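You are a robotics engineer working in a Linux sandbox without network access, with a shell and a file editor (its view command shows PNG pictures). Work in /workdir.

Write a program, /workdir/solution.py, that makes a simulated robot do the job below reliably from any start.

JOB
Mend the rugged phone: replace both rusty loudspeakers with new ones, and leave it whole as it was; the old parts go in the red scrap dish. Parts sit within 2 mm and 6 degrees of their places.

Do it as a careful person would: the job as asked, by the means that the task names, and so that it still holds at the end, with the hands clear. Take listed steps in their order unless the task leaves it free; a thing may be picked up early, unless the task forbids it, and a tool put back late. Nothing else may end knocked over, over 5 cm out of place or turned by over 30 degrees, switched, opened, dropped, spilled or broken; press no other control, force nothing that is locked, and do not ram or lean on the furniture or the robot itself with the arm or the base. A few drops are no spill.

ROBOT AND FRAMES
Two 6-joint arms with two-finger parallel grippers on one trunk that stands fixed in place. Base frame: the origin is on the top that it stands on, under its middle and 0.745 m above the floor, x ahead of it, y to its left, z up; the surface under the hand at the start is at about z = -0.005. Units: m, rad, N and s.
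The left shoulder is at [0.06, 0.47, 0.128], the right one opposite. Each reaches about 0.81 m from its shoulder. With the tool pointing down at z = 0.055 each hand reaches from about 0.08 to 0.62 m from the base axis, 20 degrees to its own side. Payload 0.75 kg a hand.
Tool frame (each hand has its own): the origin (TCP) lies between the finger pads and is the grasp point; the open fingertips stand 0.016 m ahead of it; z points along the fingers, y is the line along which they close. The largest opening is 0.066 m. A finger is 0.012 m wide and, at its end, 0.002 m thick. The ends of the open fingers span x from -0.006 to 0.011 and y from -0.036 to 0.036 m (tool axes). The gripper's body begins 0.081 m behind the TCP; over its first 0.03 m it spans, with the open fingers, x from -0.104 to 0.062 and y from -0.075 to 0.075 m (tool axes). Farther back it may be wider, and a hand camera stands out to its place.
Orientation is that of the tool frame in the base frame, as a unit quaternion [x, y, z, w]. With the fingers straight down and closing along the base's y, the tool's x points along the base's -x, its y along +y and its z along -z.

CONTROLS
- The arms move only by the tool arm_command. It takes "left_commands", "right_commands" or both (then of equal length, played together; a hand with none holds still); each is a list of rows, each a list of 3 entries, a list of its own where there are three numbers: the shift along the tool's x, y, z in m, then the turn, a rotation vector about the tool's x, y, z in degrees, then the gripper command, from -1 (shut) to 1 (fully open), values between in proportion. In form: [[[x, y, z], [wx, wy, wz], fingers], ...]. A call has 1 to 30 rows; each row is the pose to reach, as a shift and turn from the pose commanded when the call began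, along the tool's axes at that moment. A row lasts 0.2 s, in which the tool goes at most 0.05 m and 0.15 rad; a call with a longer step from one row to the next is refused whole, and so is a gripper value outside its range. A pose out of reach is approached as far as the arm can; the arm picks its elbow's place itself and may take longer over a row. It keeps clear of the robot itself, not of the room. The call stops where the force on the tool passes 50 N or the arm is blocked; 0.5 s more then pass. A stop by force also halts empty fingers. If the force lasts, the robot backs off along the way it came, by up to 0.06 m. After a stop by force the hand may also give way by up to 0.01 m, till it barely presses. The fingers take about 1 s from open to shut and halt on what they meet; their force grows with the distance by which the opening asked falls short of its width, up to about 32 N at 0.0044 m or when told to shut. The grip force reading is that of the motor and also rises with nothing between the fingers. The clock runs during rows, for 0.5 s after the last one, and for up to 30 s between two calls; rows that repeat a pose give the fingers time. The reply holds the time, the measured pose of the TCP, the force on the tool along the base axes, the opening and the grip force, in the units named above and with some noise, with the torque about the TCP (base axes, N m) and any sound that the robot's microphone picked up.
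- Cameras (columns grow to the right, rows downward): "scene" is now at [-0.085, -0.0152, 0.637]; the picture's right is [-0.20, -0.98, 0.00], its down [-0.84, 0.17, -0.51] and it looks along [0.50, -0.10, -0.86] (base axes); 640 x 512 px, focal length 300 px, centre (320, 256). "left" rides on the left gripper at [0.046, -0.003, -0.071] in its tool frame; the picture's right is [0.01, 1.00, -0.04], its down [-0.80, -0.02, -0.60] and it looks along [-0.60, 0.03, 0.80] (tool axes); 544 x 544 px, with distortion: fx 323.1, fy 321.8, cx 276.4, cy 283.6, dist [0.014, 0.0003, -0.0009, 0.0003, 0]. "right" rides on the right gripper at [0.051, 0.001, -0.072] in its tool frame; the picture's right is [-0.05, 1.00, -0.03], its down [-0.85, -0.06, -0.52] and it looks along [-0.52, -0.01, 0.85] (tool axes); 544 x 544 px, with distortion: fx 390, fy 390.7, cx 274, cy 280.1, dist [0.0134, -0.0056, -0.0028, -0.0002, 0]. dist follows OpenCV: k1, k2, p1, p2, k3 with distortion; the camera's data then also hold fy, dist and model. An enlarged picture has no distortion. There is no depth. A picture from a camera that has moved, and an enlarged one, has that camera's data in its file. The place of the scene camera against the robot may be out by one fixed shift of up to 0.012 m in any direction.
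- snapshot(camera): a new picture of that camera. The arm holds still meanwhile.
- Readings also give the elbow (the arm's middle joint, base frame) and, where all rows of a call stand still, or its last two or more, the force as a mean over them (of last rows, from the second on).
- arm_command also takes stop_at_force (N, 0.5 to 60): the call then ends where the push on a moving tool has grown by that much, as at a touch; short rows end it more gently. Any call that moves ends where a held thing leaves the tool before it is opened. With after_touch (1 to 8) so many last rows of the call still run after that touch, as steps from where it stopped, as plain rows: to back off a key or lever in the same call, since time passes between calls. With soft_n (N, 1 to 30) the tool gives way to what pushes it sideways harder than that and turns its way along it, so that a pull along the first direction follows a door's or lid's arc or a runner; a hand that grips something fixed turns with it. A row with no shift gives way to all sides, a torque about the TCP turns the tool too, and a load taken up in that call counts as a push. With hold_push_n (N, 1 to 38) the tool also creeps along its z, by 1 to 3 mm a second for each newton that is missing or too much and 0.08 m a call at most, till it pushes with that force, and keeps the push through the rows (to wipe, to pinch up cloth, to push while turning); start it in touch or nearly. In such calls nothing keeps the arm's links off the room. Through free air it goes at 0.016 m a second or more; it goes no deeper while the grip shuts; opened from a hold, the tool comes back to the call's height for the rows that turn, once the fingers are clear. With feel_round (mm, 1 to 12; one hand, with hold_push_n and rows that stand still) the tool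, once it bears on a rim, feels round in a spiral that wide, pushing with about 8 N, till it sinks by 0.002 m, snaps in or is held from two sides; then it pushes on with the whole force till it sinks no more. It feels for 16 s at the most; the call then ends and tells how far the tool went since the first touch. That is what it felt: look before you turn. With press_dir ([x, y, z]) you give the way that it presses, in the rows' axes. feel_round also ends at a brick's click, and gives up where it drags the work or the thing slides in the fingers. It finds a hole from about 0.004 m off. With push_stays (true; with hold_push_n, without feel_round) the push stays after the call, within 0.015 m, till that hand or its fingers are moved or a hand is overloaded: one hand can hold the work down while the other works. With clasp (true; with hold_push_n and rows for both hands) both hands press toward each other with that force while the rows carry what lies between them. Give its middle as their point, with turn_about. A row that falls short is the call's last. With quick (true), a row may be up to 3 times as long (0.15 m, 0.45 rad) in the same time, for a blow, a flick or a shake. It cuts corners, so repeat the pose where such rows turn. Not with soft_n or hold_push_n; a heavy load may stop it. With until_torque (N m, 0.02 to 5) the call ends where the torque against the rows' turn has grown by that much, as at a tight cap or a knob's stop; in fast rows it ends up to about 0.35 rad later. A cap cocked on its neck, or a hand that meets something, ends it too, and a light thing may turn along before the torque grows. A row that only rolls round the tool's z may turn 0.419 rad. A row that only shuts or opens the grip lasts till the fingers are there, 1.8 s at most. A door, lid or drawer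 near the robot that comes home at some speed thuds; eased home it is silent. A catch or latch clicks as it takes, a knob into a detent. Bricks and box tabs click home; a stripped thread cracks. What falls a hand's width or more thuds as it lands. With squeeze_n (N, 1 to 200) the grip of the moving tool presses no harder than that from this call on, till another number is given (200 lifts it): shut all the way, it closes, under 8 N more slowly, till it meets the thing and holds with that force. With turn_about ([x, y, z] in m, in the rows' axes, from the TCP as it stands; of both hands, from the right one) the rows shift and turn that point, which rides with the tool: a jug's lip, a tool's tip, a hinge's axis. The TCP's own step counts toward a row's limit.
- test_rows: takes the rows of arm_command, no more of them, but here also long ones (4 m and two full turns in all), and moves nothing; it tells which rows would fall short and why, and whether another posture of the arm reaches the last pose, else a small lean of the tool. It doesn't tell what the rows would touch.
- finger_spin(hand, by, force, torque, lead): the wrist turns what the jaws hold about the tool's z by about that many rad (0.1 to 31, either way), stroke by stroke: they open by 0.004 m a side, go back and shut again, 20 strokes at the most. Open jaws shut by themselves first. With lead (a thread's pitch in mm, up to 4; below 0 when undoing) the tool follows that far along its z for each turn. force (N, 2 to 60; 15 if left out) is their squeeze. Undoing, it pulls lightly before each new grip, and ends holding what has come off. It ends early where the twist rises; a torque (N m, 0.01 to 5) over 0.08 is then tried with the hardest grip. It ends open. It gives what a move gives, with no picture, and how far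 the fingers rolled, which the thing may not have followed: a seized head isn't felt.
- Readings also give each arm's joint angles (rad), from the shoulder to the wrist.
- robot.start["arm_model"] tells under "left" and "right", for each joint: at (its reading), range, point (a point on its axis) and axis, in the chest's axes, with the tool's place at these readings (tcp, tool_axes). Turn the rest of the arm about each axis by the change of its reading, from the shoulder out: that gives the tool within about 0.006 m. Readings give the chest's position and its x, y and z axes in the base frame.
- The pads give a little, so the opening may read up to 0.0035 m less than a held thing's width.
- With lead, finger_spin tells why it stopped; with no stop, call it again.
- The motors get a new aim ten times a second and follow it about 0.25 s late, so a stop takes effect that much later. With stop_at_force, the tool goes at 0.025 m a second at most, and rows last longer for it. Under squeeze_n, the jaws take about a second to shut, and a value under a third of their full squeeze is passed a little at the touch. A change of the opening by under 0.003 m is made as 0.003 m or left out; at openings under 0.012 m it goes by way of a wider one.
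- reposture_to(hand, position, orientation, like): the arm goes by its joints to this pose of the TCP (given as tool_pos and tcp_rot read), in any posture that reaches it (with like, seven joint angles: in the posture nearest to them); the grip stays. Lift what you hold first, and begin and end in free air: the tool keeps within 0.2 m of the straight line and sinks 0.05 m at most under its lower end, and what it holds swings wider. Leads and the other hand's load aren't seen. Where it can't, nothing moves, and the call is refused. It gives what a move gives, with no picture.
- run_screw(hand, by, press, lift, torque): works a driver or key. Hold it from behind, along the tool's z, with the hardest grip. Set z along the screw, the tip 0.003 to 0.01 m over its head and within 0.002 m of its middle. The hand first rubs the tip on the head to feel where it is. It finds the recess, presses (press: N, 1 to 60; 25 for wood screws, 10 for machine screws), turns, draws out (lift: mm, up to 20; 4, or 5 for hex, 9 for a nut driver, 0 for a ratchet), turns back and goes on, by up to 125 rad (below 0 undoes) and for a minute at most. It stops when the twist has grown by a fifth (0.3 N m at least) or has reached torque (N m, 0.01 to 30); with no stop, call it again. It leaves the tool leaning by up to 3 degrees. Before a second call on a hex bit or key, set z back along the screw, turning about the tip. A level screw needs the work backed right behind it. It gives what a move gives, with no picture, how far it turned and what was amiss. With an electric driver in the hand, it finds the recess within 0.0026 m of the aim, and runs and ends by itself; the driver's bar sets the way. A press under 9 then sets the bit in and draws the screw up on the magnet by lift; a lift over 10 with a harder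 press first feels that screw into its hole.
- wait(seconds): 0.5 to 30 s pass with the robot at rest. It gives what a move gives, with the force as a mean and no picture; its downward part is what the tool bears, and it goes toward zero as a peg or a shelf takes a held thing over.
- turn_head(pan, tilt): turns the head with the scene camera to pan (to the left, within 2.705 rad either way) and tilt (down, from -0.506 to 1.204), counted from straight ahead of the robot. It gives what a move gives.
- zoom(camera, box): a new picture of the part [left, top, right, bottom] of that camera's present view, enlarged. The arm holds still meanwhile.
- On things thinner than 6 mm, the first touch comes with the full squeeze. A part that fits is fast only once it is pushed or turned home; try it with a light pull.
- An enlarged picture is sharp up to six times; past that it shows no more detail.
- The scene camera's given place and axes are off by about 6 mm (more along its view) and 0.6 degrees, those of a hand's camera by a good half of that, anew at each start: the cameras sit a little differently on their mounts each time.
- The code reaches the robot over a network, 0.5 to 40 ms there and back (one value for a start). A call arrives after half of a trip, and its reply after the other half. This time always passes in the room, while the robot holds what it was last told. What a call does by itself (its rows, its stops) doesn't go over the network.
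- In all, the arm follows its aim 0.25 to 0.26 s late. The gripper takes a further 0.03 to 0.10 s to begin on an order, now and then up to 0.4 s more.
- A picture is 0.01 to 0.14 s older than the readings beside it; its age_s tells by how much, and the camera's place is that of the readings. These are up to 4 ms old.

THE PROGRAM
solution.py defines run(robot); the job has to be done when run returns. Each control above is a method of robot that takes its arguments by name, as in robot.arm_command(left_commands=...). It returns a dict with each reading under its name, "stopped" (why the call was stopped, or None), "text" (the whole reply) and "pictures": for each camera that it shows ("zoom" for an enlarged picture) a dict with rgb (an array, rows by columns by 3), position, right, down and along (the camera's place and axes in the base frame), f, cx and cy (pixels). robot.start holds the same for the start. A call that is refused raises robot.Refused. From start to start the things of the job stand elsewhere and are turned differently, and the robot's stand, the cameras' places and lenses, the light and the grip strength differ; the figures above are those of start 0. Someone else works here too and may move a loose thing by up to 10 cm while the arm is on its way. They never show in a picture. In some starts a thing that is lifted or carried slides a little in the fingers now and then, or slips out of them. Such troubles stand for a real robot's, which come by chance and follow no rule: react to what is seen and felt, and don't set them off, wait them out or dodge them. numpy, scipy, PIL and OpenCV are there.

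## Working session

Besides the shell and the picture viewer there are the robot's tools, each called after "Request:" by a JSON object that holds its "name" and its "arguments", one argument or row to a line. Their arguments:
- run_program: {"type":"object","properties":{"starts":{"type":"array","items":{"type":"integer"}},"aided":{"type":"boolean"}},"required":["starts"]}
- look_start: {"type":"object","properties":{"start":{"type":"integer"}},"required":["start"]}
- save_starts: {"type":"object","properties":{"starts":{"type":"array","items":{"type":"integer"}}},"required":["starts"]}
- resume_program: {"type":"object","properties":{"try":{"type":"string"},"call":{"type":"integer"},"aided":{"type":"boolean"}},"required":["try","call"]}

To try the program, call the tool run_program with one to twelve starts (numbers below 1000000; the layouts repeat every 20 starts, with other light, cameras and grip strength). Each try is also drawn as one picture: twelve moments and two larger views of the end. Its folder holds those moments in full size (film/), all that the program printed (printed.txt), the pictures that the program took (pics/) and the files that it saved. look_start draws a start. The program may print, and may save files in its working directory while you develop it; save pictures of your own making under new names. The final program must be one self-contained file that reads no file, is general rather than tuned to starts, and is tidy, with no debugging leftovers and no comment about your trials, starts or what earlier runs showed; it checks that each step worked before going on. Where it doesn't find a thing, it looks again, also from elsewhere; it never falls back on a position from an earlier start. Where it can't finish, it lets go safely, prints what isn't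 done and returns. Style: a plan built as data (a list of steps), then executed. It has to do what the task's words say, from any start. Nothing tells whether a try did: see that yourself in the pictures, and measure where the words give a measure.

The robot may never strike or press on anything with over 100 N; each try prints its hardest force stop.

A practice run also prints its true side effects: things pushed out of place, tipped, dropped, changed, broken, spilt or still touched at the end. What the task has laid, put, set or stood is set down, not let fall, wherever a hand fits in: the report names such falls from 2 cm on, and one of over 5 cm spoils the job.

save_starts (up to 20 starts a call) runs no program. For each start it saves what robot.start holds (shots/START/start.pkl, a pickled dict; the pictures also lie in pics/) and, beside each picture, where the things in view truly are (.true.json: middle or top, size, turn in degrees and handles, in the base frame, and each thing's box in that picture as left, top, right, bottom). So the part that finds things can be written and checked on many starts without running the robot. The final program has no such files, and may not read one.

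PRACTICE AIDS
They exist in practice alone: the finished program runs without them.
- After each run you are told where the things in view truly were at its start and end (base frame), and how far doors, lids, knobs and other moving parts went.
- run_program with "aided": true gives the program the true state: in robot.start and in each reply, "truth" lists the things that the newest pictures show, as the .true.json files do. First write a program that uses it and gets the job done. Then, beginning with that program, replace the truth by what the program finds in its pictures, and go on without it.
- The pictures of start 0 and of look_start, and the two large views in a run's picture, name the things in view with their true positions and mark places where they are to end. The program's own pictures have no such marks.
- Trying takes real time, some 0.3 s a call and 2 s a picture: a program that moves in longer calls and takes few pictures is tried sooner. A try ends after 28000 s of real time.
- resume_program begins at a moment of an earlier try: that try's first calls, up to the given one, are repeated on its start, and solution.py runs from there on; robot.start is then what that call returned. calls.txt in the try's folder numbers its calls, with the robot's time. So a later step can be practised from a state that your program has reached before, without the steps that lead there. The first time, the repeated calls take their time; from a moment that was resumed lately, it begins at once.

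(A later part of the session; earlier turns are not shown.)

```bash
cd /workdir && wc -l src/*.py && cat src/a_head.py src/b_vision.py
```

```text
   77 src/a_head.py
  197 src/b_vision.py
   46 src/c_shapes.py
   26 src/d_things.py
  320 src/e_arm.py
   65 src/f_scene.py
  374 src/g_job.py
 1105 total
"""Replace both rusty loudspeakers of the rugged phone.

The scene camera finds the things; the hand cameras then measure each thing
against the fingertips, because the arms' own readings are off by millimetres.
A part that no single arm can carry all the way is laid down where the other
arm can take it.  Poses are 4x4 matrices in metres; the shapes, and places on
them, are given in millimetres at nominal size, and their angles in degrees.
"""
from collections import namedtuple
from itertools import product

import cv2
import numpy as np
from scipy.spatial.transform import Rotation


class Setback(Exception):
    """Something was not as expected; the step may be tried again."""


# ------------------------------------------------------------------ geometry

MM = 1e-3
UP = np.array([0.0, 0.0, 1.0])


def pose(rotation=np.eye(3), position=(0, 0, 0)):
    matrix = np.eye(4)
    matrix[:3, :3], matrix[:3, 3] = rotation, position
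    return matrix


def inverse(T):
    return pose(T[:3, :3].T, -T[:3, :3].T @ T[:3, 3])


def apply(T, points):
    return np.asarray(points, float) @ T[:3, :3].T + T[:3, 3]


def turn(vector):
    return cv2.Rodrigues(np.asarray(vector, float))[0]


def turn_vector(rotation):
    return Rotation.from_matrix(rotation).as_rotvec()


def nudge(x=0, y=0, z=0, about_x=0, about_y=0, about_z=0):
    """The pose for a shift in millimetres and a rotation vector in degrees."""
    return pose(turn(np.radians([about_x, about_y, about_z])), np.array([x, y, z]) * MM)


def difference(A, B):
    """The nudge that leads from pose A to pose B."""
    D = inverse(A) @ B
    return np.r_[D[:3, 3] / MM, np.degrees(turn_vector(D[:3, :3]))]


def raised(T, millimetres):
    return nudge(z=millimetres) @ T


def levelled(T):
    return pose(turn(UP * np.arctan2(T[1, 0], T[0, 0])), T[:3, 3])


def distance(A, B):
    """The level distance between two poses."""
    return np.linalg.norm(A[:2, 3] - B[:2, 3])


def stance(heading=0, lean=0, roll=0):
    """Fingers down, closing across the heading, the wrist leaning back from it."""
    return nudge(about_z=heading) @ nudge(about_y=180 - lean) @ nudge(about_z=roll)


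# -------------------------------------------------------------------- vision
# An edge is a row of a point, its tangent, its outward direction and a key:
# the mix of red, green and blue that is greater inside the edge than outside.

DARK, LIGHT = (-1, -1, -1), (1, 1, 1)
RED, GREEN, BLUE, YELLOW = (2, -1, -1), (-1, 2, 0), (-1, 0, 1), (1, 1, -2)
WARM, NOT_RED = (1, 0, -1), (-1, 0, 0)


def straight(start, end, outward, key, count):
    """Edges spread along a straight line, short of its ends."""
    start, along = np.array(start, float), np.subtract(end, start)
    points = start + (np.arange(count)[:, None] + 0.8) / (count + 0.6) * along
    return np.c_[points, np.tile(np.r_[along / np.linalg.norm(along), outward, key], (count, 1))]


class View:
    """A picture with its camera; poses given to it are in the camera's frame."""

    def __init__(self, picture):
        self.image = cv2.GaussianBlur(np.asarray(picture["rgb"], np.float32), (0, 0), 0.7)
        axes = np.column_stack([picture["right"], picture["down"], picture["along"]])
        self.pose = pose(turn(turn_vector(axes)), picture["position"])
        self.focal = np.array([picture["f"], picture.get("fy", picture["f"])])
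        self.centre = np.array([picture["cx"], picture["cy"]]) - 0.5
        self.distortion = picture.get("dist", np.zeros(5))
        self.clear = np.zeros(self.image.shape[:2], np.uint8)
        self.clear[4:-4, 4:-4] = 1

    def project(self, points):
        depth = np.maximum(points[..., 2], MM)
        x, y = points[..., 0] / depth, points[..., 1] / depth
        k1, k2, p1, p2, k3 = self.distortion
        r2 = np.minimum(x * x + y * y, 2.5)
        gain = 1 + r2 * (k1 + r2 * (k2 + r2 * k3))
        bent = [x * gain + 2 * p1 * x * y + p2 * (r2 + 2 * x * x),
                y * gain + 2 * p2 * x * y + p1 * (r2 + 2 * y * y)]
        return np.stack(bent, -1) * self.focal + self.centre

    def sample(self, pixels):
        return cv2.remap(self.image, pixels.astype(np.float32), None, cv2.INTER_LINEAR,
                         borderMode=cv2.BORDER_REPLICATE)

    def shows(self, pixels):
        index = np.clip(pixels + 0.5, 0, np.array(self.clear.shape[::-1]) - 1).astype(int)
        return self.clear[index[..., 1], index[..., 0]] > 0

    def hide(self, corners):
        """Leave out the part of the picture that a convex body covers."""
        hull = cv2.convexHull(np.round(self.project(corners)).astype(np.int32))
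        cv2.fillConvexPoly(self.clear, hull, 0)
        cv2.polylines(self.clear, [hull], True, 0, 7)

    def plan(self, T, half, cell):
        """The plane z = 0 of T as seen from above, and where the picture shows it."""
        x, y = np.meshgrid(*(np.arange(-n, n + 1) * cell for n in half))
        pixels = self.project(apply(T, np.stack([x, y, 0 * x], -1)))
        return self.sample(pixels), self.shows(pixels)

    def trace(self, T, edges, reach):
        """For each edge: its pixel, its normal, how far off it is found, and its contrast."""
        pixels, ahead, outside = (self.project(apply(T, edges[:, :3] + 1e-4 * step))
                                  for step in (0, edges[:, 3:6], edges[:, 6:9]))
        along = (ahead - pixels) / (np.linalg.norm(ahead - pixels, axis=1)[:, None] + 1e-12)
        normal = along[:, ::-1] * [1, -1]
        normal *= np.where((normal * (outside - pixels)).sum(1) < 0, -1, 1)[:, None]
        steps = np.arange(-reach - 2, reach + 2.1, 0.5)
        probe = pixels[:, None] + steps[:, None] * normal[:, None]
        colours = sum(self.sample(probe + side * along[:, None]) for side in (-1.2, 0, 1.2)) / 3
        keys = edges[:, 9:] / np.linalg.norm(edges[:, 9:], axis=1)[:, None]
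        profile = (colours * keys[:, None]).sum(-1)
        fall, steps = profile[:, :-4] - profile[:, 4:], steps[3:-3]
        before, middle, after = fall[:, :-2], fall[:, 1:-1], fall[:, 2:]
        peaks = np.where((middle >= before) & (middle > after), middle, 0)
        best = np.arange(len(edges)), (peaks * np.exp(-0.5 * (steps / reach) ** 2)).argmax(1)
        bend = np.minimum(before[best] - 2 * middle[best] + after[best], -1e-6)
        offset = steps[best[1]] + np.clip(0.25 * (before[best] - after[best]) / bend, -0.5, 0.5)
        return pixels, normal, offset, peaks[best] * self.shows(pixels)

    def fit(self, guess, edges_at, doubt, reaches=(9, 6, 4, 3, 2, 2)):
        """Refine a pose on the edges in the picture; also give the share of them that agree.

        The doubt tells how far the guess may be off, as a nudge.
        """
        T, trust = guess, 1 / np.square(doubt)
        for reach in reaches:
            edges = edges_at(T, reach < 3)
            pixels, normal, offset, contrast = self.trace(T, edges, reach)
            slopes = np.array([((self.project(apply(T @ nudge(*step), edges[:, :3])) - pixels)
                                * normal).sum(1) / 0.01 for step in 0.01 * np.eye(6)]).T
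            change, drift, found = np.zeros(6), difference(guess, T), contrast > 4
            for width in np.geomspace(reach, max(reach / 6, 0.4), 8):
                weighted = slopes.T * found / (1 + ((slopes @ change - offset) / width) ** 2)
                change = np.linalg.solve(weighted @ slopes + np.diag(trust),
                                         weighted @ offset - trust * drift)
            T = T @ nudge(*change)
        agree = found & (np.abs(slopes @ change - offset) < 1)
        return T, agree.sum() / max(self.shows(pixels).sum(), len(edges) / 4)

    def spot(self, guess, shape, scale, span, headings, count=1):
        """Match a shape's likeness round a guess; give its poses at the best places."""
        cell, matches = shape.cell * scale * MM, []
        for heading in headings:
            T = guess @ nudge(about_z=heading)
            likeness = shape.likeness(inverse(T)[:3, 3] / (scale * MM))
            room = int(span / cell)
            half = np.array(likeness.shape[1::-1]) // 2 + room
            plan, shown = self.plan(T @ nudge(z=shape.height * scale), half, cell)
            if not shown.any():
                continue
            plan[~shown] = plan[shown].mean(0)
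            scores = cv2.matchTemplate(cv2.GaussianBlur(plan, (0, 0), 0.8), likeness,
                                       cv2.TM_CCOEFF_NORMED)
            for _ in range(count):
                _, score, _, place = cv2.minMaxLoc(scores)
                matches.append((score, T @ nudge(*np.subtract(place, room) * cell / MM)))
                cv2.circle(scores, place, int(shape.half[0] / shape.cell), -1, -1)
        best = []
        for score, T in sorted(matches, key=lambda match: -match[0]):
            if score > 0.2 and all(np.hypot(*difference(T, other)[:2]) > shape.half[0] for other in best):
                best.append(T)
        return best[:count]


class Face(namedtuple("Face", "x y z length width radius colour key wall chamfer fine",
                      defaults=(None, 0, 0, False))):
    """A level rectangle with round corners; with a wall it is the top of a block."""

    def rim(self):
        """The edges all round the face, in millimetres."""
        centre, inner = np.array(self[:3], float), np.array([self.length, self.width, 0]) / 2
        inner[:2] -= self.radius
        key, edges = self.key or DARK, []
        for out in np.array([(1, 0, 0), (0, 1, 0), (-1, 0, 0), (0, -1, 0)]):
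            along = np.cross(UP, out)
            middle, half = centre + out * (inner + self.radius), along * inner
            count = int(np.linalg.norm(half) ** 0.7)
            edges.append(straight(middle - half, middle + half, out, key, count))
            for angle in np.radians([20, 70] if self.radius > 2 else []):
                ray = out * np.cos(angle) + along * np.sin(angle)
                edges.append([np.r_[centre + (out + along) * inner + self.radius * ray,
                                    np.cross(UP, ray), ray, key]])
        return np.vstack(edges)

    def corners(self):
        return np.array([(self.x + i * self.length / 2, self.y + j * self.width / 2, self.z - drop)
                         for i, j, drop in product((-1, 1), (-1, 1), (0, self.wall))])

    def covers(self, points, eye):
        """Which of the points this block hides from the eye."""
        hidden = np.zeros(len(points), bool)
        for z in (self.z, self.z - self.wall / 2):
            share = (z - points[:, 2:]) / (eye[2] - points[:, 2:])
            crossing = np.abs((points + share * (eye - points))[:, :2] - (self.x, self.y))
            hidden |= ((crossing < (self.length / 2 + 0.5, self.width / 2 + 0.5)).all(1)
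                       & (points[:, 2] < z - 0.5))
        return hidden


class Shape:
    """A thing as faces from the bottom up, with its origin in the middle of its foot."""

    def __init__(self, faces, size, cell):
        self.faces, self.rims, self.cell = faces, [face.rim() for face in faces], cell
        self.half, self.height = np.array(size[:2]) / 2, size[2]
        self.block = Face(0, 0, size[2], size[0], size[1], 0, None, wall=size[2]).corners()

    def edges(self, T, scale, fine):
        """The edges that show when the thing stands at T before the camera, in metres."""
        eye, parts = inverse(T)[:3, 3] / (scale * MM), []
        for face, rim in zip(self.faces, self.rims):
            if face.key is None or (face.fine and not fine):
                continue
            profile = ((face.chamfer, 0), (0, face.chamfer), (0, face.wall))
            points = np.array([rim[:, :3] - inset * rim[:, 6:9] - drop * UP for inset, drop in profile])
            sight = np.arctan2(((points - eye) * rim[:, 6:9]).sum(-1), eye[2] - points[..., 2])
            points = points[sight.argmax(0), np.arange(len(rim))]
            shown = np.ones(len(rim), bool)
            for block in self.faces:
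                if block.wall and block is not face:
                    shown &= ~block.covers(points, eye)
            parts.append(np.c_[points * scale * MM, rim[:, 3:]][shown])
        return np.vstack(parts)

    def likeness(self, eye):
        """A small painting of the thing, as the eye sees it in the plane of its top."""
        half, fine = np.round(self.half / self.cell).astype(int) + 2, 4
        canvas = np.full((*(2 * half[::-1] + 1) * fine, 3), (100, 115, 135), np.uint8)
        for face in self.faces:
            rays = face.corners() - eye
            flat = eye[:2] + rays[:, :2] * (self.height - eye[2]) / rays[:, 2:]
            cells = ((flat / self.cell + half + 0.5) * fine).astype(np.int32)
            cv2.fillConvexPoly(canvas, cv2.convexHull(cells), face.colour)
        small = cv2.resize(canvas, None, fx=1 / fine, fy=1 / fine, interpolation=cv2.INTER_AREA)
        return cv2.GaussianBlur(small.astype(np.float32), (0, 0), 0.9)
```

```bash
cd /workdir && cat src/c_shapes.py src/d_things.py src/e_arm.py
```

```text
# -------------------------------------------------------------------- shapes

BLACK, STEEL, SILVER, ORANGE = (45, 45, 48), (125, 125, 130), (160, 160, 165), (205, 105, 35)
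SEAT_Z, JAW_X, JAW_Z = 24.5, 71, 23  # on the phone, from the middle of its holder's foot


def cover_faces(z):
    bars = [Face(-53.2 + 4 * k, 0, z + 12.1, 1.8, 32.2, 0, (150, 75, 25), NOT_RED, fine=True)
            for k in range(6)]
    return [Face(0, 0, z + 12.1, 128.1, 57.9, 7.3, ORANGE, WARM, 12.4, 1.6),
            Face(50.1, 13, z + 12.1, 17.1, 17.1, 4.3, BLACK, NOT_RED)] + bars


def speaker_faces(body, body_key, grille, grille_key, pad, pad_key, slot_key):
    slots = [Face(-3, y, 8.05, 7.6, 1, 0, BLACK, slot_key, fine=True) for y in range(-10, 11, 2)]
    pads = [Face(7.3, y, 7.9, 5.7, 7.1, 0, pad, pad_key) for y in (-6, 6)]
    return [Face(0, 0, 8.2, 20, 30, 2.1, body, body_key, 7.3, 0.7),
            Face(-3, 0, 8, 10.2, 24.2, 0, grille, grille_key)] + pads + slots


HOLDER = [Face(0, 0, 12, 176, 84.1, 6.2, STEEL, WARM, 12.5, 1),
          Face(-70.7, 0, JAW_Z, 14, 39.4, 0, (45, 85, 165), BLUE, 11.3),
          Face(70.7, 0, JAW_Z, 14, 39.4, 0, (45, 85, 165), BLUE, 11.3),
          Face(83, 0, 26, 9, 16, 0, SILVER, None, 14)]
BODY = Face(0, 0, 24.8, 128, 58, 7.2, BLACK, DARK, 7.9, 0.8)
INSIDE = [Face(0, 0, SEAT_Z, 120, 50, 3.5, (110, 110, 112)),
          Face(46.9, 0, 25.1, 22.4, 44.6, 0, (40, 90, 55), (-2, 2, -1)),
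          Face(40, 2.5, 28.7, 5.9, 30.9, 0, SILVER, LIGHT),
          Face(51, -5, 28.5, 9.9, 13.9, 0, SILVER, LIGHT),
          Face(50, 13, 31, 12, 12, 0, BLACK, None, 5),
          Face(-47, 0, 32.5, 20, 30, 0, (95, 80, 70), None, 8),
          Face(21, 0, 32.5, 20, 30, 0, (95, 80, 70), None, 8),
          Face(-13, 0, 31.85, 38, 38, 2, SILVER, None, 7.5),
          Face(-13, 15, 31.85, 38.4, 3.8, 0, (220, 175, 30), YELLOW),
          Face(-13, -3, 31.85, 29.9, 21.9, 0, (65, 65, 68), DARK)]

SHUT_PHONE = Shape(HOLDER + [BODY._replace(key=None)] + cover_faces(SEAT_Z), (176, 84, 36.6), 2.5)
OPEN_PHONE = Shape(HOLDER + [BODY] + INSIDE, (176, 84, 30), 2.0)
COVER = Shape(cover_faces(0), (128, 57.9, 12.1), 2.5)
NEW = Shape(speaker_faces(BLACK, DARK, (190, 190, 195), LIGHT, (200, 160, 70), YELLOW, DARK),
            (20, 30, 8), 1.3)
RUSTY = Shape(speaker_faces((130, 72, 40), WARM, (140, 78, 48), None, (100, 190, 150), GREEN, NOT_RED),
              (20, 30, 8), 1.3)
DISH = Shape([Face(0, 0, 15, 96, 96, 9.5, (165, 50, 50), RED, 15)], (96, 96, 15), 2.5)


class Thing:
    """What is known of one thing of the job."""

    def __init__(self, name, shape):
        self.name, self.shape, self.scale = name, shape, 1.0
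        self.pose = None  # as last measured, by whichever camera
        self.seen = None  # as the scene camera last saw it
        self.level = 0.0  # its foot over the mat, in millimetres

    def place(self, x=0, y=0, z=0, heading=0):
        """A place on the thing, in its own frame."""
        return nudge(*np.array([x, y, z]) * self.scale, about_z=heading)

    def measure(self, view, guess, span, headings=(-8, -4, 0, 4, 8), doubt=(10, 10, 10, 3, 3, 10)):
        """Its best pose in a view within span (mm) of a guess, and the share of agreeing edges."""
        guess = inverse(view.pose) @ guess
        starts = [guess]
        for shift in (0, -0.01, 0.01) if span else ():
            position = guess[:3, 3] * (1 + shift / np.linalg.norm(guess[:3, 3]))
            starts += view.spot(pose(guess[:3, :3], position), self.shape, self.scale, span * MM, headings)
        fits = [view.fit(start, lambda T, fine: self.shape.edges(T, self.scale, fine), doubt, reaches)
                for start in starts for reaches in ((14, 10, 7, 5, 3, 2, 2), (5, 4, 3, 2, 2))]
        T, agreement = max(fits, key=lambda fit: fit[1])
        return view.pose @ T, agreement


# ---------------------------------------------------------------------- arms

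TIP = nudge(4, 0, 16)  # the middle between the fingertips, in the tool's frame
WRIST = (0, 0, -0.216)  # the wrist's centre, from the fingertips
OPEN = 0.066
SAG = np.array([0, 5, 0, 0, 0, 0]) * 1e-3  # joint errors in rad: from weight,
STICKING = np.array([4.6, 10.7, 7.6, 3.7, 2, 4]) * 1e-3  # and from friction
STIFFNESS = np.array([43, 265, 227, 78, 37, 10.4])  # N m per rad
FINGER = np.array([(5, 0, 0), (-5, 0, 0), (5, 1.5, 0), (17, 28.6, -60), (-25.5, 5.5, -60),
                   (-25.5, 40, -60)]) * MM  # its corners, from its tip


def open_finger_edges():
    y, edges = OPEN / 2 / MM, []
    for k in (-1, 1):
        edges += [straight((5.02, k * y, 0), (-5.02, k * y, 0), (0, -k, 0), DARK, 10),
                  straight((-5.02, k * y, 0), (-11.18, k * (y + 1.64), -18), (0, -k, 0), DARK, 10),
                  straight((5.02, k * (y + 1.47), 0), (8.6, k * (y + 9.59), -18), (1, 0, 0), DARK, 10)]
    return np.vstack(edges) * np.r_[[MM] * 3, [1] * 9]


class Link:
    """Passes calls to the robot; keeps the newest readings and what was heard."""

    def __init__(self, robot):
        self.robot, self.readings, self.heard = robot, robot.start, ""

    def call(self, control, **arguments):
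        try:
            reply = getattr(self.robot, control)(**arguments)
        except self.robot.Refused as refusal:
            raise Setback(f"{control} was refused: {refusal}")
        if "left_tool_pos" in reply:
            self.readings = reply
        self.heard += "".join(line for line in reply["text"].splitlines() if line.startswith("heard"))
        return reply


class Chain:
    """The kinematics of one arm, up to its fingertips."""

    def __init__(self, model, chest):
        self.used = np.linalg.norm(model["axis"], axis=1) > 0.5
        self.zero, self.limits, axes, points = (np.array(model[key], float)[self.used]
                                                for key in ("at", "range", "axis", "point"))
        self.axes, self.points = axes / np.linalg.norm(axes, axis=1)[:, None], points + chest
        self.end = pose(turn(turn_vector(np.transpose(model["tool_axes"]))),
                        np.add(model["tcp"], chest)) @ TIP
        self.shoulder = np.r_[self.points[0, :2], self.points[1, 2]]

    def forward(self, joints):
        """The pose of the fingertips and its Jacobian."""
        T, axes, points = np.eye(4), [], []
        for axis, point, angle in zip(self.axes, self.points, joints - self.zero):
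            axes.append(T[:3, :3] @ axis)
            points.append(apply(T, point))
            rotation = turn(axis * angle)
            T = T @ pose(rotation, point - rotation @ point)
        T = T @ self.end
        return T, np.hstack([np.cross(axes, T[:3, 3] - points), axes]).T

    def solve(self, goal, joints):
        for _ in range(40):
            T, jacobian = self.forward(joints)
            error = np.r_[goal[:3, 3] - T[:3, 3], turn_vector(goal[:3, :3] @ T[:3, :3].T)]
            if np.abs(error).max() < 1e-6:
                break
            step = np.linalg.solve(jacobian.T @ jacobian + 1e-6 * np.eye(6), jacobian.T @ error)
            joints = joints + step / max(1, np.abs(step).max() / 0.4)
        return joints

    def twist(self, T):
        """How far the hand is turned out of the arm's plane, in rad."""
        out = apply(T, WRIST) - self.shoulder
        return np.angle(complex(*out[:2]) / complex(*-T[:2, 0]))

    def posture(self, T):
        """The joints for a pose, with the elbow up and the wrist not wound round."""
        out = apply(T, WRIST) - self.shoulder
        start = apply(self.end, WRIST) - self.shoulder
        swing = np.angle(complex(*out[:2]) / complex(*start[:2])) * self.axes[0, 2]
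        joints = np.array([self.zero[0] + swing, 0.2, 1.6, 0, 1.3, 0])
        now, jacobian = self.forward(joints)
        joints[5] = (self.twist(now) - self.twist(T)) * np.sign(jacobian[5, 5])
        joints = self.solve(T, joints)
        if (np.abs(difference(self.forward(joints)[0], T)).max() > 1
                or (joints < self.limits[:, 0]).any() or (joints > self.limits[:, 1]).any()):
            raise Setback("a pose is out of reach")
        return joints

    def strain(self, T):
        """How awkward it is to work at a pose and just above it."""
        stretch = np.linalg.norm(apply(T, WRIST) + 0.04 * UP - self.shoulder)
        twist = abs(np.degrees(self.twist(T)))
        if not 0.2 < stretch < 0.58 or twist > 158:
            return np.inf
        return (twist / 110) ** 4 + (max(0, stretch - 0.545) / 0.02) ** 2


class Arm:
    """One arm with its hand and camera.  Its poses are those of the fingertips, as read."""

    def __init__(self, link, side):
        self.link, self.side = link, side
        self.chain = Chain(link.readings["arm_model"][side], link.readings["chest position"])
        self.home = nudge(240, np.sign(self.chain.shoulder[1]) * 400, 110) @ stance()
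        self.aim, self.bias, self.opening = self.tip(), -SAG, OPEN
        self.mount = None  # the fingertips in the camera's frame
        self.load, self.hold = None, None  # the held thing, and the fingertips in its frame
        self.mat, self.slant = 0.01, np.eye(3)  # the mat's height and tilt as this arm reads them

    def read(self, name):
        return np.array(self.link.readings[f"{self.side}_{name}"])

    def joints(self):
        """The joint angles, sharpened by the finer reading of the tool's position."""
        joints = self.read("joint angles")[self.chain.used]
        T, jacobian = self.chain.forward(joints)
        return joints + np.linalg.pinv(jacobian[:3]) @ (self.read("tool_pos") - apply(T, -TIP[:3, 3]))

    def tip(self):
        return self.chain.forward(self.joints())[0]

    def lead(self, change, least=5e-4):
        """How far the command must lie ahead of joints that are to change this way."""
        return self.bias + STICKING * np.clip(change / least, -1, 1)

    def command(self, rows):
        reply = self.link.call("arm_command", **{f"{self.side}_commands": [
            [list(row[:3] * MM), list(row[3:]), 2 * self.opening / OPEN - 1] for row in rows]})
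        self.aim = self.aim @ inverse(TIP) @ nudge(*rows[-1]) @ TIP
        if reply["stopped"]:
            self.aim = self.tip()
            raise Setback(reply["stopped"])

    def send(self, path):
        """Command the poses of a list of joint angles."""
        poses, last = [], self.aim
        for T in (self.chain.forward(joints)[0] for joints in path):
            step = difference(last, T)
            parts = 1 + int(max(np.linalg.norm(step[:3]) / 42, np.linalg.norm(step[3:]) / 7.5))
            poses += [last @ nudge(*step * (k + 1) / parts) for k in range(parts)]
            last = T
        grain = np.r_[[0.1] * 3, [np.degrees(1e-3)] * 3]
        for first in range(0, len(poses), 22):
            self.command([np.round(difference(self.aim @ inverse(TIP), T @ inverse(TIP)) / grain) * grain
                          for T in poses[first:first + 22]])

    def learn(self, before):
        """After a free move, update the steady offset between command and reading."""
        joints = self.joints()
        ahead, moved = self.chain.solve(self.aim, joints) - joints - self.bias, joints - before
        friction = np.where(np.abs(moved) > 1.6e-3, np.sign(moved) * STICKING,
                            np.clip(ahead, -STICKING, STICKING))
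        self.bias = np.clip(self.bias + 0.3 * (ahead - friction), -SAG - 0.01, -SAG + 0.01)

    def move(self, goal, step=30):
        """Take the fingertips along a straight line, step millimetres a row."""
        start, first, last = self.tip(), self.joints(), self.chain.posture(goal)
        count = 1 + int(max(np.linalg.norm(difference(start, goal)[:3]) / step,
                            np.abs(last - first).max() / 0.11))
        path, joints = [], first
        for share in np.arange(1, count + 1) / count:
            between = first + share * (last - first)
            position = start[:3, 3] + share * (goal - start)[:3, 3]
            reached = self.chain.solve(pose(self.chain.forward(between)[0][:3, :3], position), between)
            path.append(reached + self.lead(reached - joints))
            joints = reached
        self.send(path + path[-1:])
        self.learn(first)

    def settle(self, goal, within=0.5):
        """Creep up to a pose until the readings are within so many millimetres of it."""
        for _ in range(14):
            joints = self.joints()
            T, jacobian = self.chain.forward(joints)
            shift, rotation = (goal - T)[:3, 3], turn_vector(goal[:3, :3] @ T[:3, :3].T)
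            if (np.hypot(*shift[:2]) < within * MM and abs(shift[2]) < max(within, 0.6) * MM
                    and np.abs(rotation).max() < 0.012):
                return
            change = np.linalg.solve(jacobian, np.r_[shift, rotation])
            change[3:] *= np.abs(change[3:]) > 0.006
            change[:3] = np.linalg.solve(jacobian[:3, :3], shift - jacobian[:3, 3:] @ change[3:])
            change[:3] *= np.abs(change[:3]) * np.linalg.norm(jacobian[:3, :3], axis=0) > 2.2e-4
            self.send([joints + 0.8 * change + self.lead(change, 1e-5)])
            self.learn(joints)

    def lower(self, depth, step=2.0):
        """Go down in small steps until the hand or its load bears on something."""
        start, joints = self.tip(), self.joints()
        heights = [start[2, 3]]
        for drop in np.arange(step, depth, step):
            goal = self.chain.solve(raised(start, -drop), joints)
            self.send([goal + self.lead(goal - joints)])
            joints, force = goal, self.read("ft_force")[2]
            heights.append(self.tip()[2, 3])
            stalled = len(heights) > 3 and heights[-3] - heights[-1] < step * MM
            if force > 16 or (stalled and force > 6):
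                return
        raise Setback("nothing was felt under the hand")

    def strained(self, joints, force):
        """The command that makes the hand, held at these joints, exert a force."""
        jacobian = self.chain.forward(joints)[1]
        change = np.linalg.solve(jacobian, np.r_[force, 0, 0, 0])
        return joints + self.lead(change, 0.2) + jacobian[:3].T @ force / STIFFNESS

    def press(self, newtons, until=None):
        """Press down ever harder, up to a force or until a sound is heard."""
        joints = self.joints()
        for force in np.arange(6, newtons + 15, 4):
            if self.read("ft_force")[2] > newtons or (until and until in self.link.heard):
                break
            self.send([self.strained(joints, -force * UP)] * 2)

    def relax(self):
        self.send([self.joints() + self.bias] * 2)

    def fingers(self, opening):
        if opening != self.opening:
            self.opening = opening
            self.command([np.zeros(6)])

    def holds(self):
        return self.load is not None and self.read("width") > 0.006

    def release(self, opening=OPEN):
        self.relax()
        self.load = None
        self.fingers(opening)

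    def rise(self, millimetres, step=6):
        self.move(raised(self.tip(), millimetres), step)

    def travel(self, goal, height=70):
        """Go to a pose, crossing at least so many millimetres over the mat."""
        missing = lambda T: max(0, height + (self.mat - T[2, 3]) / MM)
        if missing(self.tip()) > 3:
            self.rise(missing(self.tip()), 15)
        self.move(raised(goal, missing(goal)))
        if missing(goal) > 3:
            self.move(goal, 15)

    def park(self):
        if distance(self.tip(), self.home) > 0.02:
            self.travel(self.home)

    def snapshot(self):
        return View(self.link.call("snapshot", camera=self.side)["pictures"][self.side])

    def calibrate(self):
        """Find the open fingertips in the hand camera's picture; tell whether that worked."""
        view, edges = self.snapshot(), open_finger_edges()
        guess = inverse(view.pose) @ self.tip()
        fits = [view.fit(guess @ nudge(*shift), lambda T, fine: edges, (30, 30, 30, 1e-3, 1e-3, 1e-3),
                         (20, 14, 9, 5, 3, 2, 2)) for shift in product((-7, 0, 7), (-7, 0, 7), (-4, 4))]
        self.mount, agreement = max(fits, key=lambda fit: fit[1])
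        return agreement > 0.85

    def look(self):
        """A view from the hand without its fingers and load; the load's seat is measured anew."""
        view, tip = self.snapshot(), self.tip()
        view.pose = tip @ inverse(self.mount)
        for side in (-1, 1):
            view.hide(apply(self.mount, (FINGER + (0, self.read("width") / 2, 0)) * (1, side, 1)))
        if self.load:
            T, agreement = self.load.measure(view, tip @ inverse(self.hold), 8, doubt=(8, 8, 8, 6, 6, 6))
            if agreement < 0.55:
                raise Setback(f"the {self.load.name} does not sit well in the hand")
            self.hold = inverse(T) @ tip
            view.hide(apply(inverse(view.pose) @ T, self.load.shape.block * self.load.scale * MM))
        return view

    def locate(self, thing, span=10, view=None, **options):
        """Measure a thing with the hand camera, in this arm's readings."""
        T, agreement = thing.measure(view or self.look(), thing.pose, span, **options)
        if agreement < 0.6:
            raise Setback(f"the {thing.name} is not where it was")
        thing.pose, self.mat = T, T[2, 3] - thing.level * MM
        if T[2, 2] > 0.99:
            self.slant = T[:3, :3] @ levelled(T)[:3, :3].T

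    def upright(self, T):
        """A level pose as this arm would read it."""
        return pose(self.slant @ levelled(T)[:3, :3], T[:3, 3])

    def hover(self, thing, hold, above=45, height=70):
        """Come over a place on a thing and measure the thing from there."""
        thing.pose = self.upright(thing.pose)
        thing.pose[2, 3] = self.mat + thing.level * MM
        self.travel(raised(thing.pose @ hold, above), height)
        self.locate(thing, 35, headings=range(-16, 17, 4))

    def align(self, thing, hold, within):
        """Bring the fingertips to a pose on a thing, by eye."""
        self.move(thing.pose @ hold, 8)
        for _ in range(4):
            self.settle(thing.pose @ hold, 0.7 * within)
            self.locate(thing)
            error = np.abs(difference(thing.pose @ hold, self.tip()))
            if error[:3].max() < within and error[3:].max() < 3:
                return
        raise Setback(f"the hand does not come to rest at the {thing.name}")

    def grasp(self, thing, hold):
        """Close the fingers on a thing at a pose in its frame."""
        width = 2 * thing.shape.half[1] * thing.scale * MM
        self.fingers(OPEN)
        self.hover(thing, hold)
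        self.fingers(min(OPEN, width + 0.016))
        self.align(thing, raised(hold, 13), min(4, (self.opening - width) / MM / 4))
        self.align(thing, hold, 1)
        self.hold = inverse(thing.pose) @ self.tip()
        self.fingers(0)
        if not 0.9 < self.read("width") / width < 1.06:
            self.fingers(OPEN)
            raise Setback(f"the fingers missed the {thing.name}")
        self.load = thing
```

```bash
cd /workdir && cat src/f_scene.py src/g_job.py
```

```text
# -------------------------------------------------------------- scene camera

class Scene:
    """Finds things and free room on the bench, with the arms out of the way."""

    MIDDLE = nudge(280, 70)

    def __init__(self, link):
        self.link, self.overview = link, None
        link.call("turn_head", pan=0.05, tilt=1.1)

    def refresh(self):
        self.overview = View(self.link.call("snapshot", camera="scene")["pictures"]["scene"])

    def close_up(self, T, radius):
        """An enlarged view of so many millimetres round a pose."""
        point = apply(inverse(self.overview.pose), T[:3, 3])
        size = np.array(self.overview.clear.shape[::-1])
        half = np.minimum(radius * MM * self.overview.focal[0] / point[2] * size / size[1], size / 2)
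        middle = np.clip(self.overview.project(point), half, size - half)
        box = np.r_[middle - half, middle + half].tolist()
        return View(self.link.call("zoom", camera="scene", box=box)["pictures"]["zoom"])

    def candidates(self, thing):
        """Likely poses of a thing: where it was, then from ever closer views of the bench."""
        if thing.pose is not None:
            yield levelled(thing.pose)
        tiles = [(nudge(x, y), 130) for y, x in product((-110, 110, -330, 330), (170, 390))]
        for middle, radius in tiles if thing.shape.half[0] < 20 else [(self.MIDDLE, 450)]:
            view = self.close_up(middle, radius)
            for T in view.spot(inverse(view.pose) @ middle, thing.shape, thing.scale, radius * MM,
                               range(0, 360, 10), 4):
                if thing.measure(view, view.pose @ T, 8)[1] > 0.4:
                    yield view.pose @ T

    def confirm(self, thing, guess, others=()):
        """Measure a thing near a guess in a close-up, leaving out the places of others."""
        view = self.close_up(guess, thing.shape.half[0] * 0.7 + 40)
        for other in others:
            view.hide(apply(inverse(view.pose) @ other.seen, other.shape.block * 0.8 * MM))
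        return thing.measure(view, guess, 35, range(-30, 31, 6), (10, 10, 20, 1, 1, 10))

    def ground(self, T, level):
        """Slide a pose along the line of sight to a height; also give the ratio of distances."""
        eye = self.overview.pose[:3, 3]
        ratio = (level * MM - eye[2]) / (T[2, 3] - eye[2])
        return levelled(pose(T[:3, :3], eye + ratio * (T[:3, 3] - eye))), ratio

    def room(self, things):
        """A function that tells for points how many millimetres of plain top lie round them."""
        cell, half = 2.5, np.array([110, 200])
        plan, shown = self.overview.plan(inverse(self.overview.pose) @ self.MIDDLE, half, cell * MM)
        shade = np.log(cv2.GaussianBlur(plan, (0, 0), 1) + 20)
        steps = np.linalg.norm(np.gradient(shade, axis=(0, 1)), axis=(0, 3))
        plain = (shown & (steps < 0.05) & (plan.max(2) > 0.5 * np.median(plan))).astype(np.uint8)
        cells = lambda points: np.round(apply(inverse(self.MIDDLE), points)[..., :2] / MM / cell
                                        + half).astype(np.int32)
        for thing in things:
            corners = apply(thing.seen, thing.shape.block * thing.scale * MM)
            cv2.fillConvexPoly(plain, cv2.convexHull(cells(corners)), 0)
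        plain[[0, -1]] = plain[:, [0, -1]] = 0
        clearance = cv2.distanceTransform(plain, cv2.DIST_L2, 5).T * cell
        return lambda points: clearance[tuple(np.clip(cells(points), 0, 2 * half).T)]


# ------------------------------------------------------------------- the job

class Job:
    """The steps of the repair.  Each looks first, and returns True once its aim is met."""

    def __init__(self, robot):
        self.link = Link(robot)
        self.arms = [Arm(self.link, side) for side in ("left", "right")]
        self.scene = None
        self.phone, self.cover = Thing("phone", SHUT_PHONE), Thing("cover", COVER)
        self.dish = Thing("scrap dish", DISH)
        self.rusty = [Thing("rusty loudspeaker", RUSTY) for _ in range(2)]
        self.new = [Thing("new loudspeaker", NEW) for _ in range(2)]
        self.parts = [self.phone, self.cover, *self.rusty, *self.new]
        self.sized = False
        self.pressed = set()

    # Finding things

    def resize(self, scale):
        for part in self.parts:
            part.scale = scale

    def holder_of(self, thing):
        return next((arm for arm in self.arms if arm.load is thing), None)

    def survey(self, *things):
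        """Clear the view and find those of the things that are not in a hand."""
        for arm in self.arms:
            arm.park()
        self.scene.refresh()
        for thing in things:
            if not self.holder_of(thing):
                self.find(thing)

    def find(self, thing):
        twins = [other for other in self.parts
                 if other.shape is thing.shape and other is not thing and other.seen is not None]
        for guess in self.scene.candidates(thing):
            T, agreement = self.scene.confirm(thing, guess, twins)
            if agreement > 0.65 and abs(T[2, 3]) < 0.09:
                self.note(thing, T)
                return
        raise Setback(f"the {thing.name} is nowhere to be seen")

    def note(self, thing, T):
        """Keep a pose from the scene camera, at the height of what the thing lies on."""
        if thing in (self.phone, self.dish):
            thing.seen, ratio = self.scene.ground(T, 0)
            if thing is self.dish:
                thing.scale *= ratio
            elif not self.sized:
                self.resize(thing.scale * ratio)
        else:
            for half, level in ((COVER.half, SEAT_Z), (OPEN_PHONE.half, 12), (np.inf, 2)):
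                thing.level = level * thing.scale
                thing.seen = self.scene.ground(T, thing.level)[0]
                if (np.abs(difference(self.phone.seen, thing.seen)[:2]) < half * thing.scale).all():
                    break
        thing.pose = thing.seen.copy()

    def room(self, moving):
        return self.scene.room([thing for thing in self.parts + [self.dish]
                                if thing.seen is not None and thing is not moving])

    def relay_places(self, thing):
        """Free poses, at one spot that both arms reach."""
        room = self.room(thing)

        def cost(T):
            reach = max(np.linalg.norm((T[:3, 3] - arm.chain.shoulder)[:2]) for arm in self.arms)
            return (max(0, 48 - room(T[:3, 3])) + max(0, reach - 0.53) * 400
                    + max(0, 0.19 - np.hypot(*T[:2, 3])) * 400 + distance(T, self.phone.seen) * 30)

        spot = min((nudge(x, y) for x, y in product(range(150, 360, 5), range(-90, 91, 5))), key=cost)
        return [spot @ nudge(about_z=heading) for heading in range(0, 360, 20)]

    def cover_place(self, arm):
        """A free pose for the held cover, on the arm's own side of the bench."""
        room, side = self.room(self.cover), np.sign(arm.chain.shoulder[1])
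        spine = np.outer(np.linspace(-42, 42, 7), (MM, 0, 0)) * self.cover.scale

        def cost(T):
            return (max(0, 58 - room(apply(T, spine)).min()) + 3 * arm.chain.strain(T @ arm.hold)
                    + distance(T, self.phone.seen) * 30)

        places = (nudge(x, side * y, about_z=heading) for x, y, heading
                  in product(range(180, 331, 15), range(170, 441, 15), range(0, 360, 20)))
        return min((T for T in places if room(T[:3, 3]) > 30), key=cost)

    # Carrying

    def grips(self, thing, start, goals, arms):
        """(strain, arm, hold, goal) for the easiest way to take a thing from a pose to a goal."""
        ways = []
        for arm in arms:
            holds = [thing.place(heading=heading) @ thing.place(*GRIPS[thing.shape]) @ stance(lean=lean)
                     for heading, lean in product((0, 180), (0, 8, 16, 24, 32))]
            for hold in [arm.hold] if start is None else holds:
                effort = 10 * (1 + hold[2, 2]) + (0 if start is None else arm.chain.strain(start @ hold))
                ways += [(effort + arm.chain.strain(goal @ hold), arm, hold, k)
                         for k, goal in enumerate(goals)]
        return min(ways, key=lambda way: way[0])

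    def fetch(self, thing, target, places):
        """Get a thing into a hand that can take it to one of these places on the target.

        Gives that arm and place; or None, if the thing was only laid down on the way.
        """
        goals, carrier = [target.seen @ place for place in places], self.holder_of(thing)
        start, arms = (None, [carrier]) if carrier else (thing.seen, self.arms)
        strain, arm, hold, index = self.grips(thing, start, goals, arms)
        stop = None
        for relay in self.relay_places(thing):
            first = self.grips(thing, start, [relay], arms)
            total = 2.5 + first[0] + self.grips(thing, relay, goals, self.arms)[0]
            if total < strain:
                strain, arm, hold, stop = total, first[1], first[2], relay
        if strain == np.inf:
            raise Setback(f"the {thing.name} or its place is out of reach")
        if not carrier:
            self.pick_up(arm, thing, hold)
        if stop is None:
            return arm, places[index]
        self.lay_down(arm, stop)
        return None

    def pick_up(self, arm, thing, hold):
        arm.grasp(thing, hold)
        self.pressed.discard(thing)
        arm.rise(12, 3)
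        thing.seen = None
        if not arm.holds():
            raise Setback(f"the {thing.name} slipped out of the fingers")
        arm.look()

    def crossing(self, arm, goal):
        """How high the fingertips must be to carry their load to a pose."""
        way = np.linspace(arm.tip()[:3, 3], goal[:3, 3], 30)
        gaps = np.abs(apply(inverse(self.phone.seen), way)[:, :2]) / MM - OPEN_PHONE.half
        over_phone = gaps.max(1).min() < 30 + 2 * arm.load.shape.half[0]
        return (52 if over_phone else 34) + (12 if arm.load is self.cover else 0)

    def lay_down(self, arm, place):
        """Carry the load to a free place on the bench and set it down."""
        place = arm.upright(place)
        place[2, 3] = arm.mat
        goal = raised(place @ arm.hold, 14)
        arm.travel(goal, self.crossing(arm, goal))
        self.set_down(arm)

    def set_down(self, arm):
        thing = arm.load
        arm.lower(45)
        thing.pose = arm.tip() @ inverse(arm.hold)
        arm.release(min(OPEN, arm.read("width") + 0.012))
        arm.rise(20)

    # Steps

    def get_ready(self):
        """Look at the bench, and find each hand's fingertips in its camera."""
        self.scene = Scene(self.link)
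        for arm in self.arms:
            arm.fingers(OPEN)
            for heading in (0, -30, 30):
                arm.travel(arm.home @ nudge(about_z=heading))
                if arm.calibrate():
                    break
            else:
                raise Setback(f"the {arm.side} fingers are not clear in their camera")
        self.survey(self.phone, self.dish, *self.new)
        return True

    def open_phone(self):
        """Pull the cover off and lay it aside."""
        phone = self.phone
        self.survey(phone)
        if phone.shape is OPEN_PHONE:
            self.find(self.cover)
            return True
        holds = [phone.place(heading=heading) @ phone.place(15, 0, 29.5) @ stance(lean=30)
                 for heading in (0, 180)]
        arm, hold = min(product(self.arms, holds), key=lambda way: way[0].chain.strain(phone.seen @ way[1])
                        + distance(way[0].home, phone.seen))
        self.link.heard = ""
        self.cover.pose, self.cover.level = phone.seen @ phone.place(z=SEAT_Z), SEAT_Z
        arm.grasp(self.cover, inverse(phone.place(z=SEAT_Z)) @ hold)
        self.resize((arm.read("width") + PAD_GIVE) / (2 * COVER.half[1] * MM))
        self.sized = True
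        if not self.pull(arm, 5):
            helper = self.arms[arm is self.arms[0]]
            self.pin(helper, 180 if hold[0, 3] > 0 else 0)
            freed = self.pull(arm, 32)
            self.unpin(helper)
            if not freed:
                arm.release()
                raise Setback("the cover does not come off")
        phone.shape = OPEN_PHONE
        arm.rise(20, 4)
        arm.look()
        self.lay_down(arm, self.cover_place(arm))
        return False

    def pull(self, arm, newtons):
        """Pull upward ever harder until the cover is heard to come free."""
        joints, height = arm.joints(), arm.tip()[2, 3]
        for force in np.arange(1, newtons + 1, 2):
            if "pop" in self.link.heard or arm.tip()[2, 3] > height + 0.006:
                break
            arm.send([arm.strained(joints, force * UP)] * 2)
        if "pop" not in self.link.heard:
            arm.send([joints + arm.bias] * 2)
        return "pop" in self.link.heard

    def pin(self, arm, heading):
        """Hold the phone down by a jaw of its holder, leaning away from the other hand."""
        phone = self.phone
        hold = phone.place(heading=heading) @ phone.place(-JAW_X, 0, JAW_Z + 8) @ stance(0, 30, -45)
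        arm.hover(phone, hold @ nudge(z=-30) @ nudge(20, 20), 25)
        arm.align(phone, hold, 2)
        arm.fingers(0)
        arm.lower(16)
        arm.press(26)

    def unpin(self, arm):
        arm.relax()
        arm.rise(6)
        arm.move(arm.tip() @ nudge(20, 20, -70))
        arm.park()

    def in_dish(self, speaker):
        return np.abs(difference(self.dish.seen, speaker.seen)[:2]).max() < 33 * self.dish.scale

    def scrap(self, index):
        """Take a rusty loudspeaker from its seat to the dish."""
        speaker, dish = self.rusty[index], self.dish
        if speaker.pose is None:
            speaker.pose = self.phone.seen @ self.phone.place(*SEATS[index])
        self.survey(self.phone, dish, *self.rusty[:index + 1])
        if not self.holder_of(speaker) and self.in_dish(speaker):
            return True
        places = [dish.place(heading=heading) @ dish.place(x, 0, 3)
                  for heading, x in product(range(0, 360, 90), (-17, 17))]
        if index:
            gaps = [distance(dish.seen @ place, self.rusty[0].seen) for place in places]
            places = [place for place, gap in zip(places, gaps) if gap > max(gaps) - MM]
        fetched = self.fetch(speaker, dish, places)
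        if fetched:
            arm, place = fetched
            mat = arm.mat
            arm.hover(dish, place @ arm.hold, 32, self.crossing(arm, dish.seen))
            goal = dish.pose @ place
            goal[2, 3] = mat + 0.016
            arm.move(goal @ arm.hold, 8)
            self.set_down(arm)
        return False

    def seat_error(self, thing, seat):
        return np.abs(difference(self.phone.pose @ seat, thing.pose))

    def fit_speaker(self, index):
        """Put a new loudspeaker in a seat, its contacts toward the battery, and press it home."""
        speaker, phone = self.new[index], self.phone
        self.survey(phone, *self.new[:index + 1])
        seat = phone.place(*SEATS[index])
        if speaker in self.pressed and (self.seat_error(speaker, seat)[[0, 1, 5]] < (2, 2, 5)).all():
            return True
        fetched = self.fetch(speaker, phone, [seat])
        if fetched:
            arm = fetched[0]
            arm.hover(phone, seat @ arm.hold, 24, 52)
            self.insert(arm, seat, 4.5)
            self.press_home(arm, speaker, seat, 18)
        return False

    def insert(self, arm, seat, above):
        """Lower the load into its seat from just over it, until it is seen to be down."""
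        phone, thing = self.phone, arm.load
        over = lambda height: phone.pose @ raised(seat, height) @ arm.hold
        arm.move(over(above + 7), 6)
        arm.locate(phone)
        for _ in range(6):
            arm.move(over(above), 3)
            for _ in range(4):
                arm.settle(over(above), 0.35)
                arm.locate(phone)
                if np.abs(difference(over(above), arm.tip())[:2]).max() < 0.45:
                    break
            arm.lower(above + 14, 1.5)
            arm.locate(phone)
            thing.pose = arm.tip() @ inverse(arm.hold)
            if (self.seat_error(thing, seat) < (1.5, 1.5, 1.3, 3, 4, 4)).all():
                arm.release(min(OPEN, arm.read("width") + 0.010))
                return
            arm.relax()
            arm.rise(3)
        raise Setback(f"the {thing.name} does not go into its seat")

    def press_home(self, arm, thing, seat, newtons):
        """Press on a seated thing with the shut fingers, and see that it sits right."""
        phone, top = self.phone, thing.place(z=thing.shape.height + 5) @ pose(arm.hold[:3, :3])
        arm.rise(14)
        arm.fingers(OPEN)
        arm.align(phone, seat @ top, 2)
        arm.fingers(0)
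        arm.lower(16)
        arm.press(newtons)
        arm.relax()
        arm.rise(12)
        arm.fingers(OPEN)
        view = arm.look()
        arm.locate(phone, view=view)
        thing.pose, thing.level = phone.pose @ seat, seat[2, 3] / MM
        arm.locate(thing, view=view)
        if (self.seat_error(thing, seat) > (1.3, 1.3, 1, 3, 3, 4)).any():
            raise Setback(f"the {thing.name} does not sit right")
        self.pressed.add(thing)

    def close_phone(self):
        """Put the cover back and press it home."""
        phone, cover = self.phone, self.cover
        self.survey(phone, cover)
        seat = phone.place(z=SEAT_Z)
        if cover in self.pressed:
            return True
        fetched = self.fetch(cover, phone, [seat])
        if fetched:
            arm = fetched[0]
            arm.hover(phone, seat @ arm.hold, 28, 62)
            self.insert(arm, seat, 5)
            phone.shape = SHUT_PHONE
            self.press_home(arm, cover, seat, 36)
        return False

    def recover(self):
        """After a setback, take the strain off the arms and lift the hands clear."""
        for arm in self.arms:
            if distance(arm.tip(), arm.home) > 0.02:
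                arm.relax()
                if arm.load and not arm.holds():
                    arm.load.pose, arm.load = arm.tip() @ inverse(arm.hold), None
                arm.rise(10)


SEATS = ((-47, 0, SEAT_Z, 0), (21, 0, SEAT_Z, 180))
GRIPS = {RUSTY: (0, 0, 3.8), NEW: (0, 0, 3.6), COVER: (-35, 0, 4)}
PAD_GIVE = 0.001
TRIES = 7


def run(robot):
    job = Job(robot)
    plan = [
        ("find the phone, the dish and the new loudspeakers", job.get_ready),
        ("take the cover off", job.open_phone),
        ("put the first rusty loudspeaker in the dish", job.scrap, 0),
        ("put the second rusty loudspeaker in the dish", job.scrap, 1),
        ("fit the first new loudspeaker", job.fit_speaker, 0),
        ("fit the second new loudspeaker", job.fit_speaker, 1),
        ("put the cover back", job.close_phone),
    ]
    for number, (aim, step, *arguments) in enumerate(plan):
        for _ in range(TRIES):
            try:
                if step(*arguments):
                    break
            except Setback as setback:
                print(f"Trying again to {aim}: {setback}.")
                job.recover()
        else:
            print("Not done: " + "; ".join(entry[0] for entry in plan[number:]) + ".")
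            return
    print("The phone is mended.")
```

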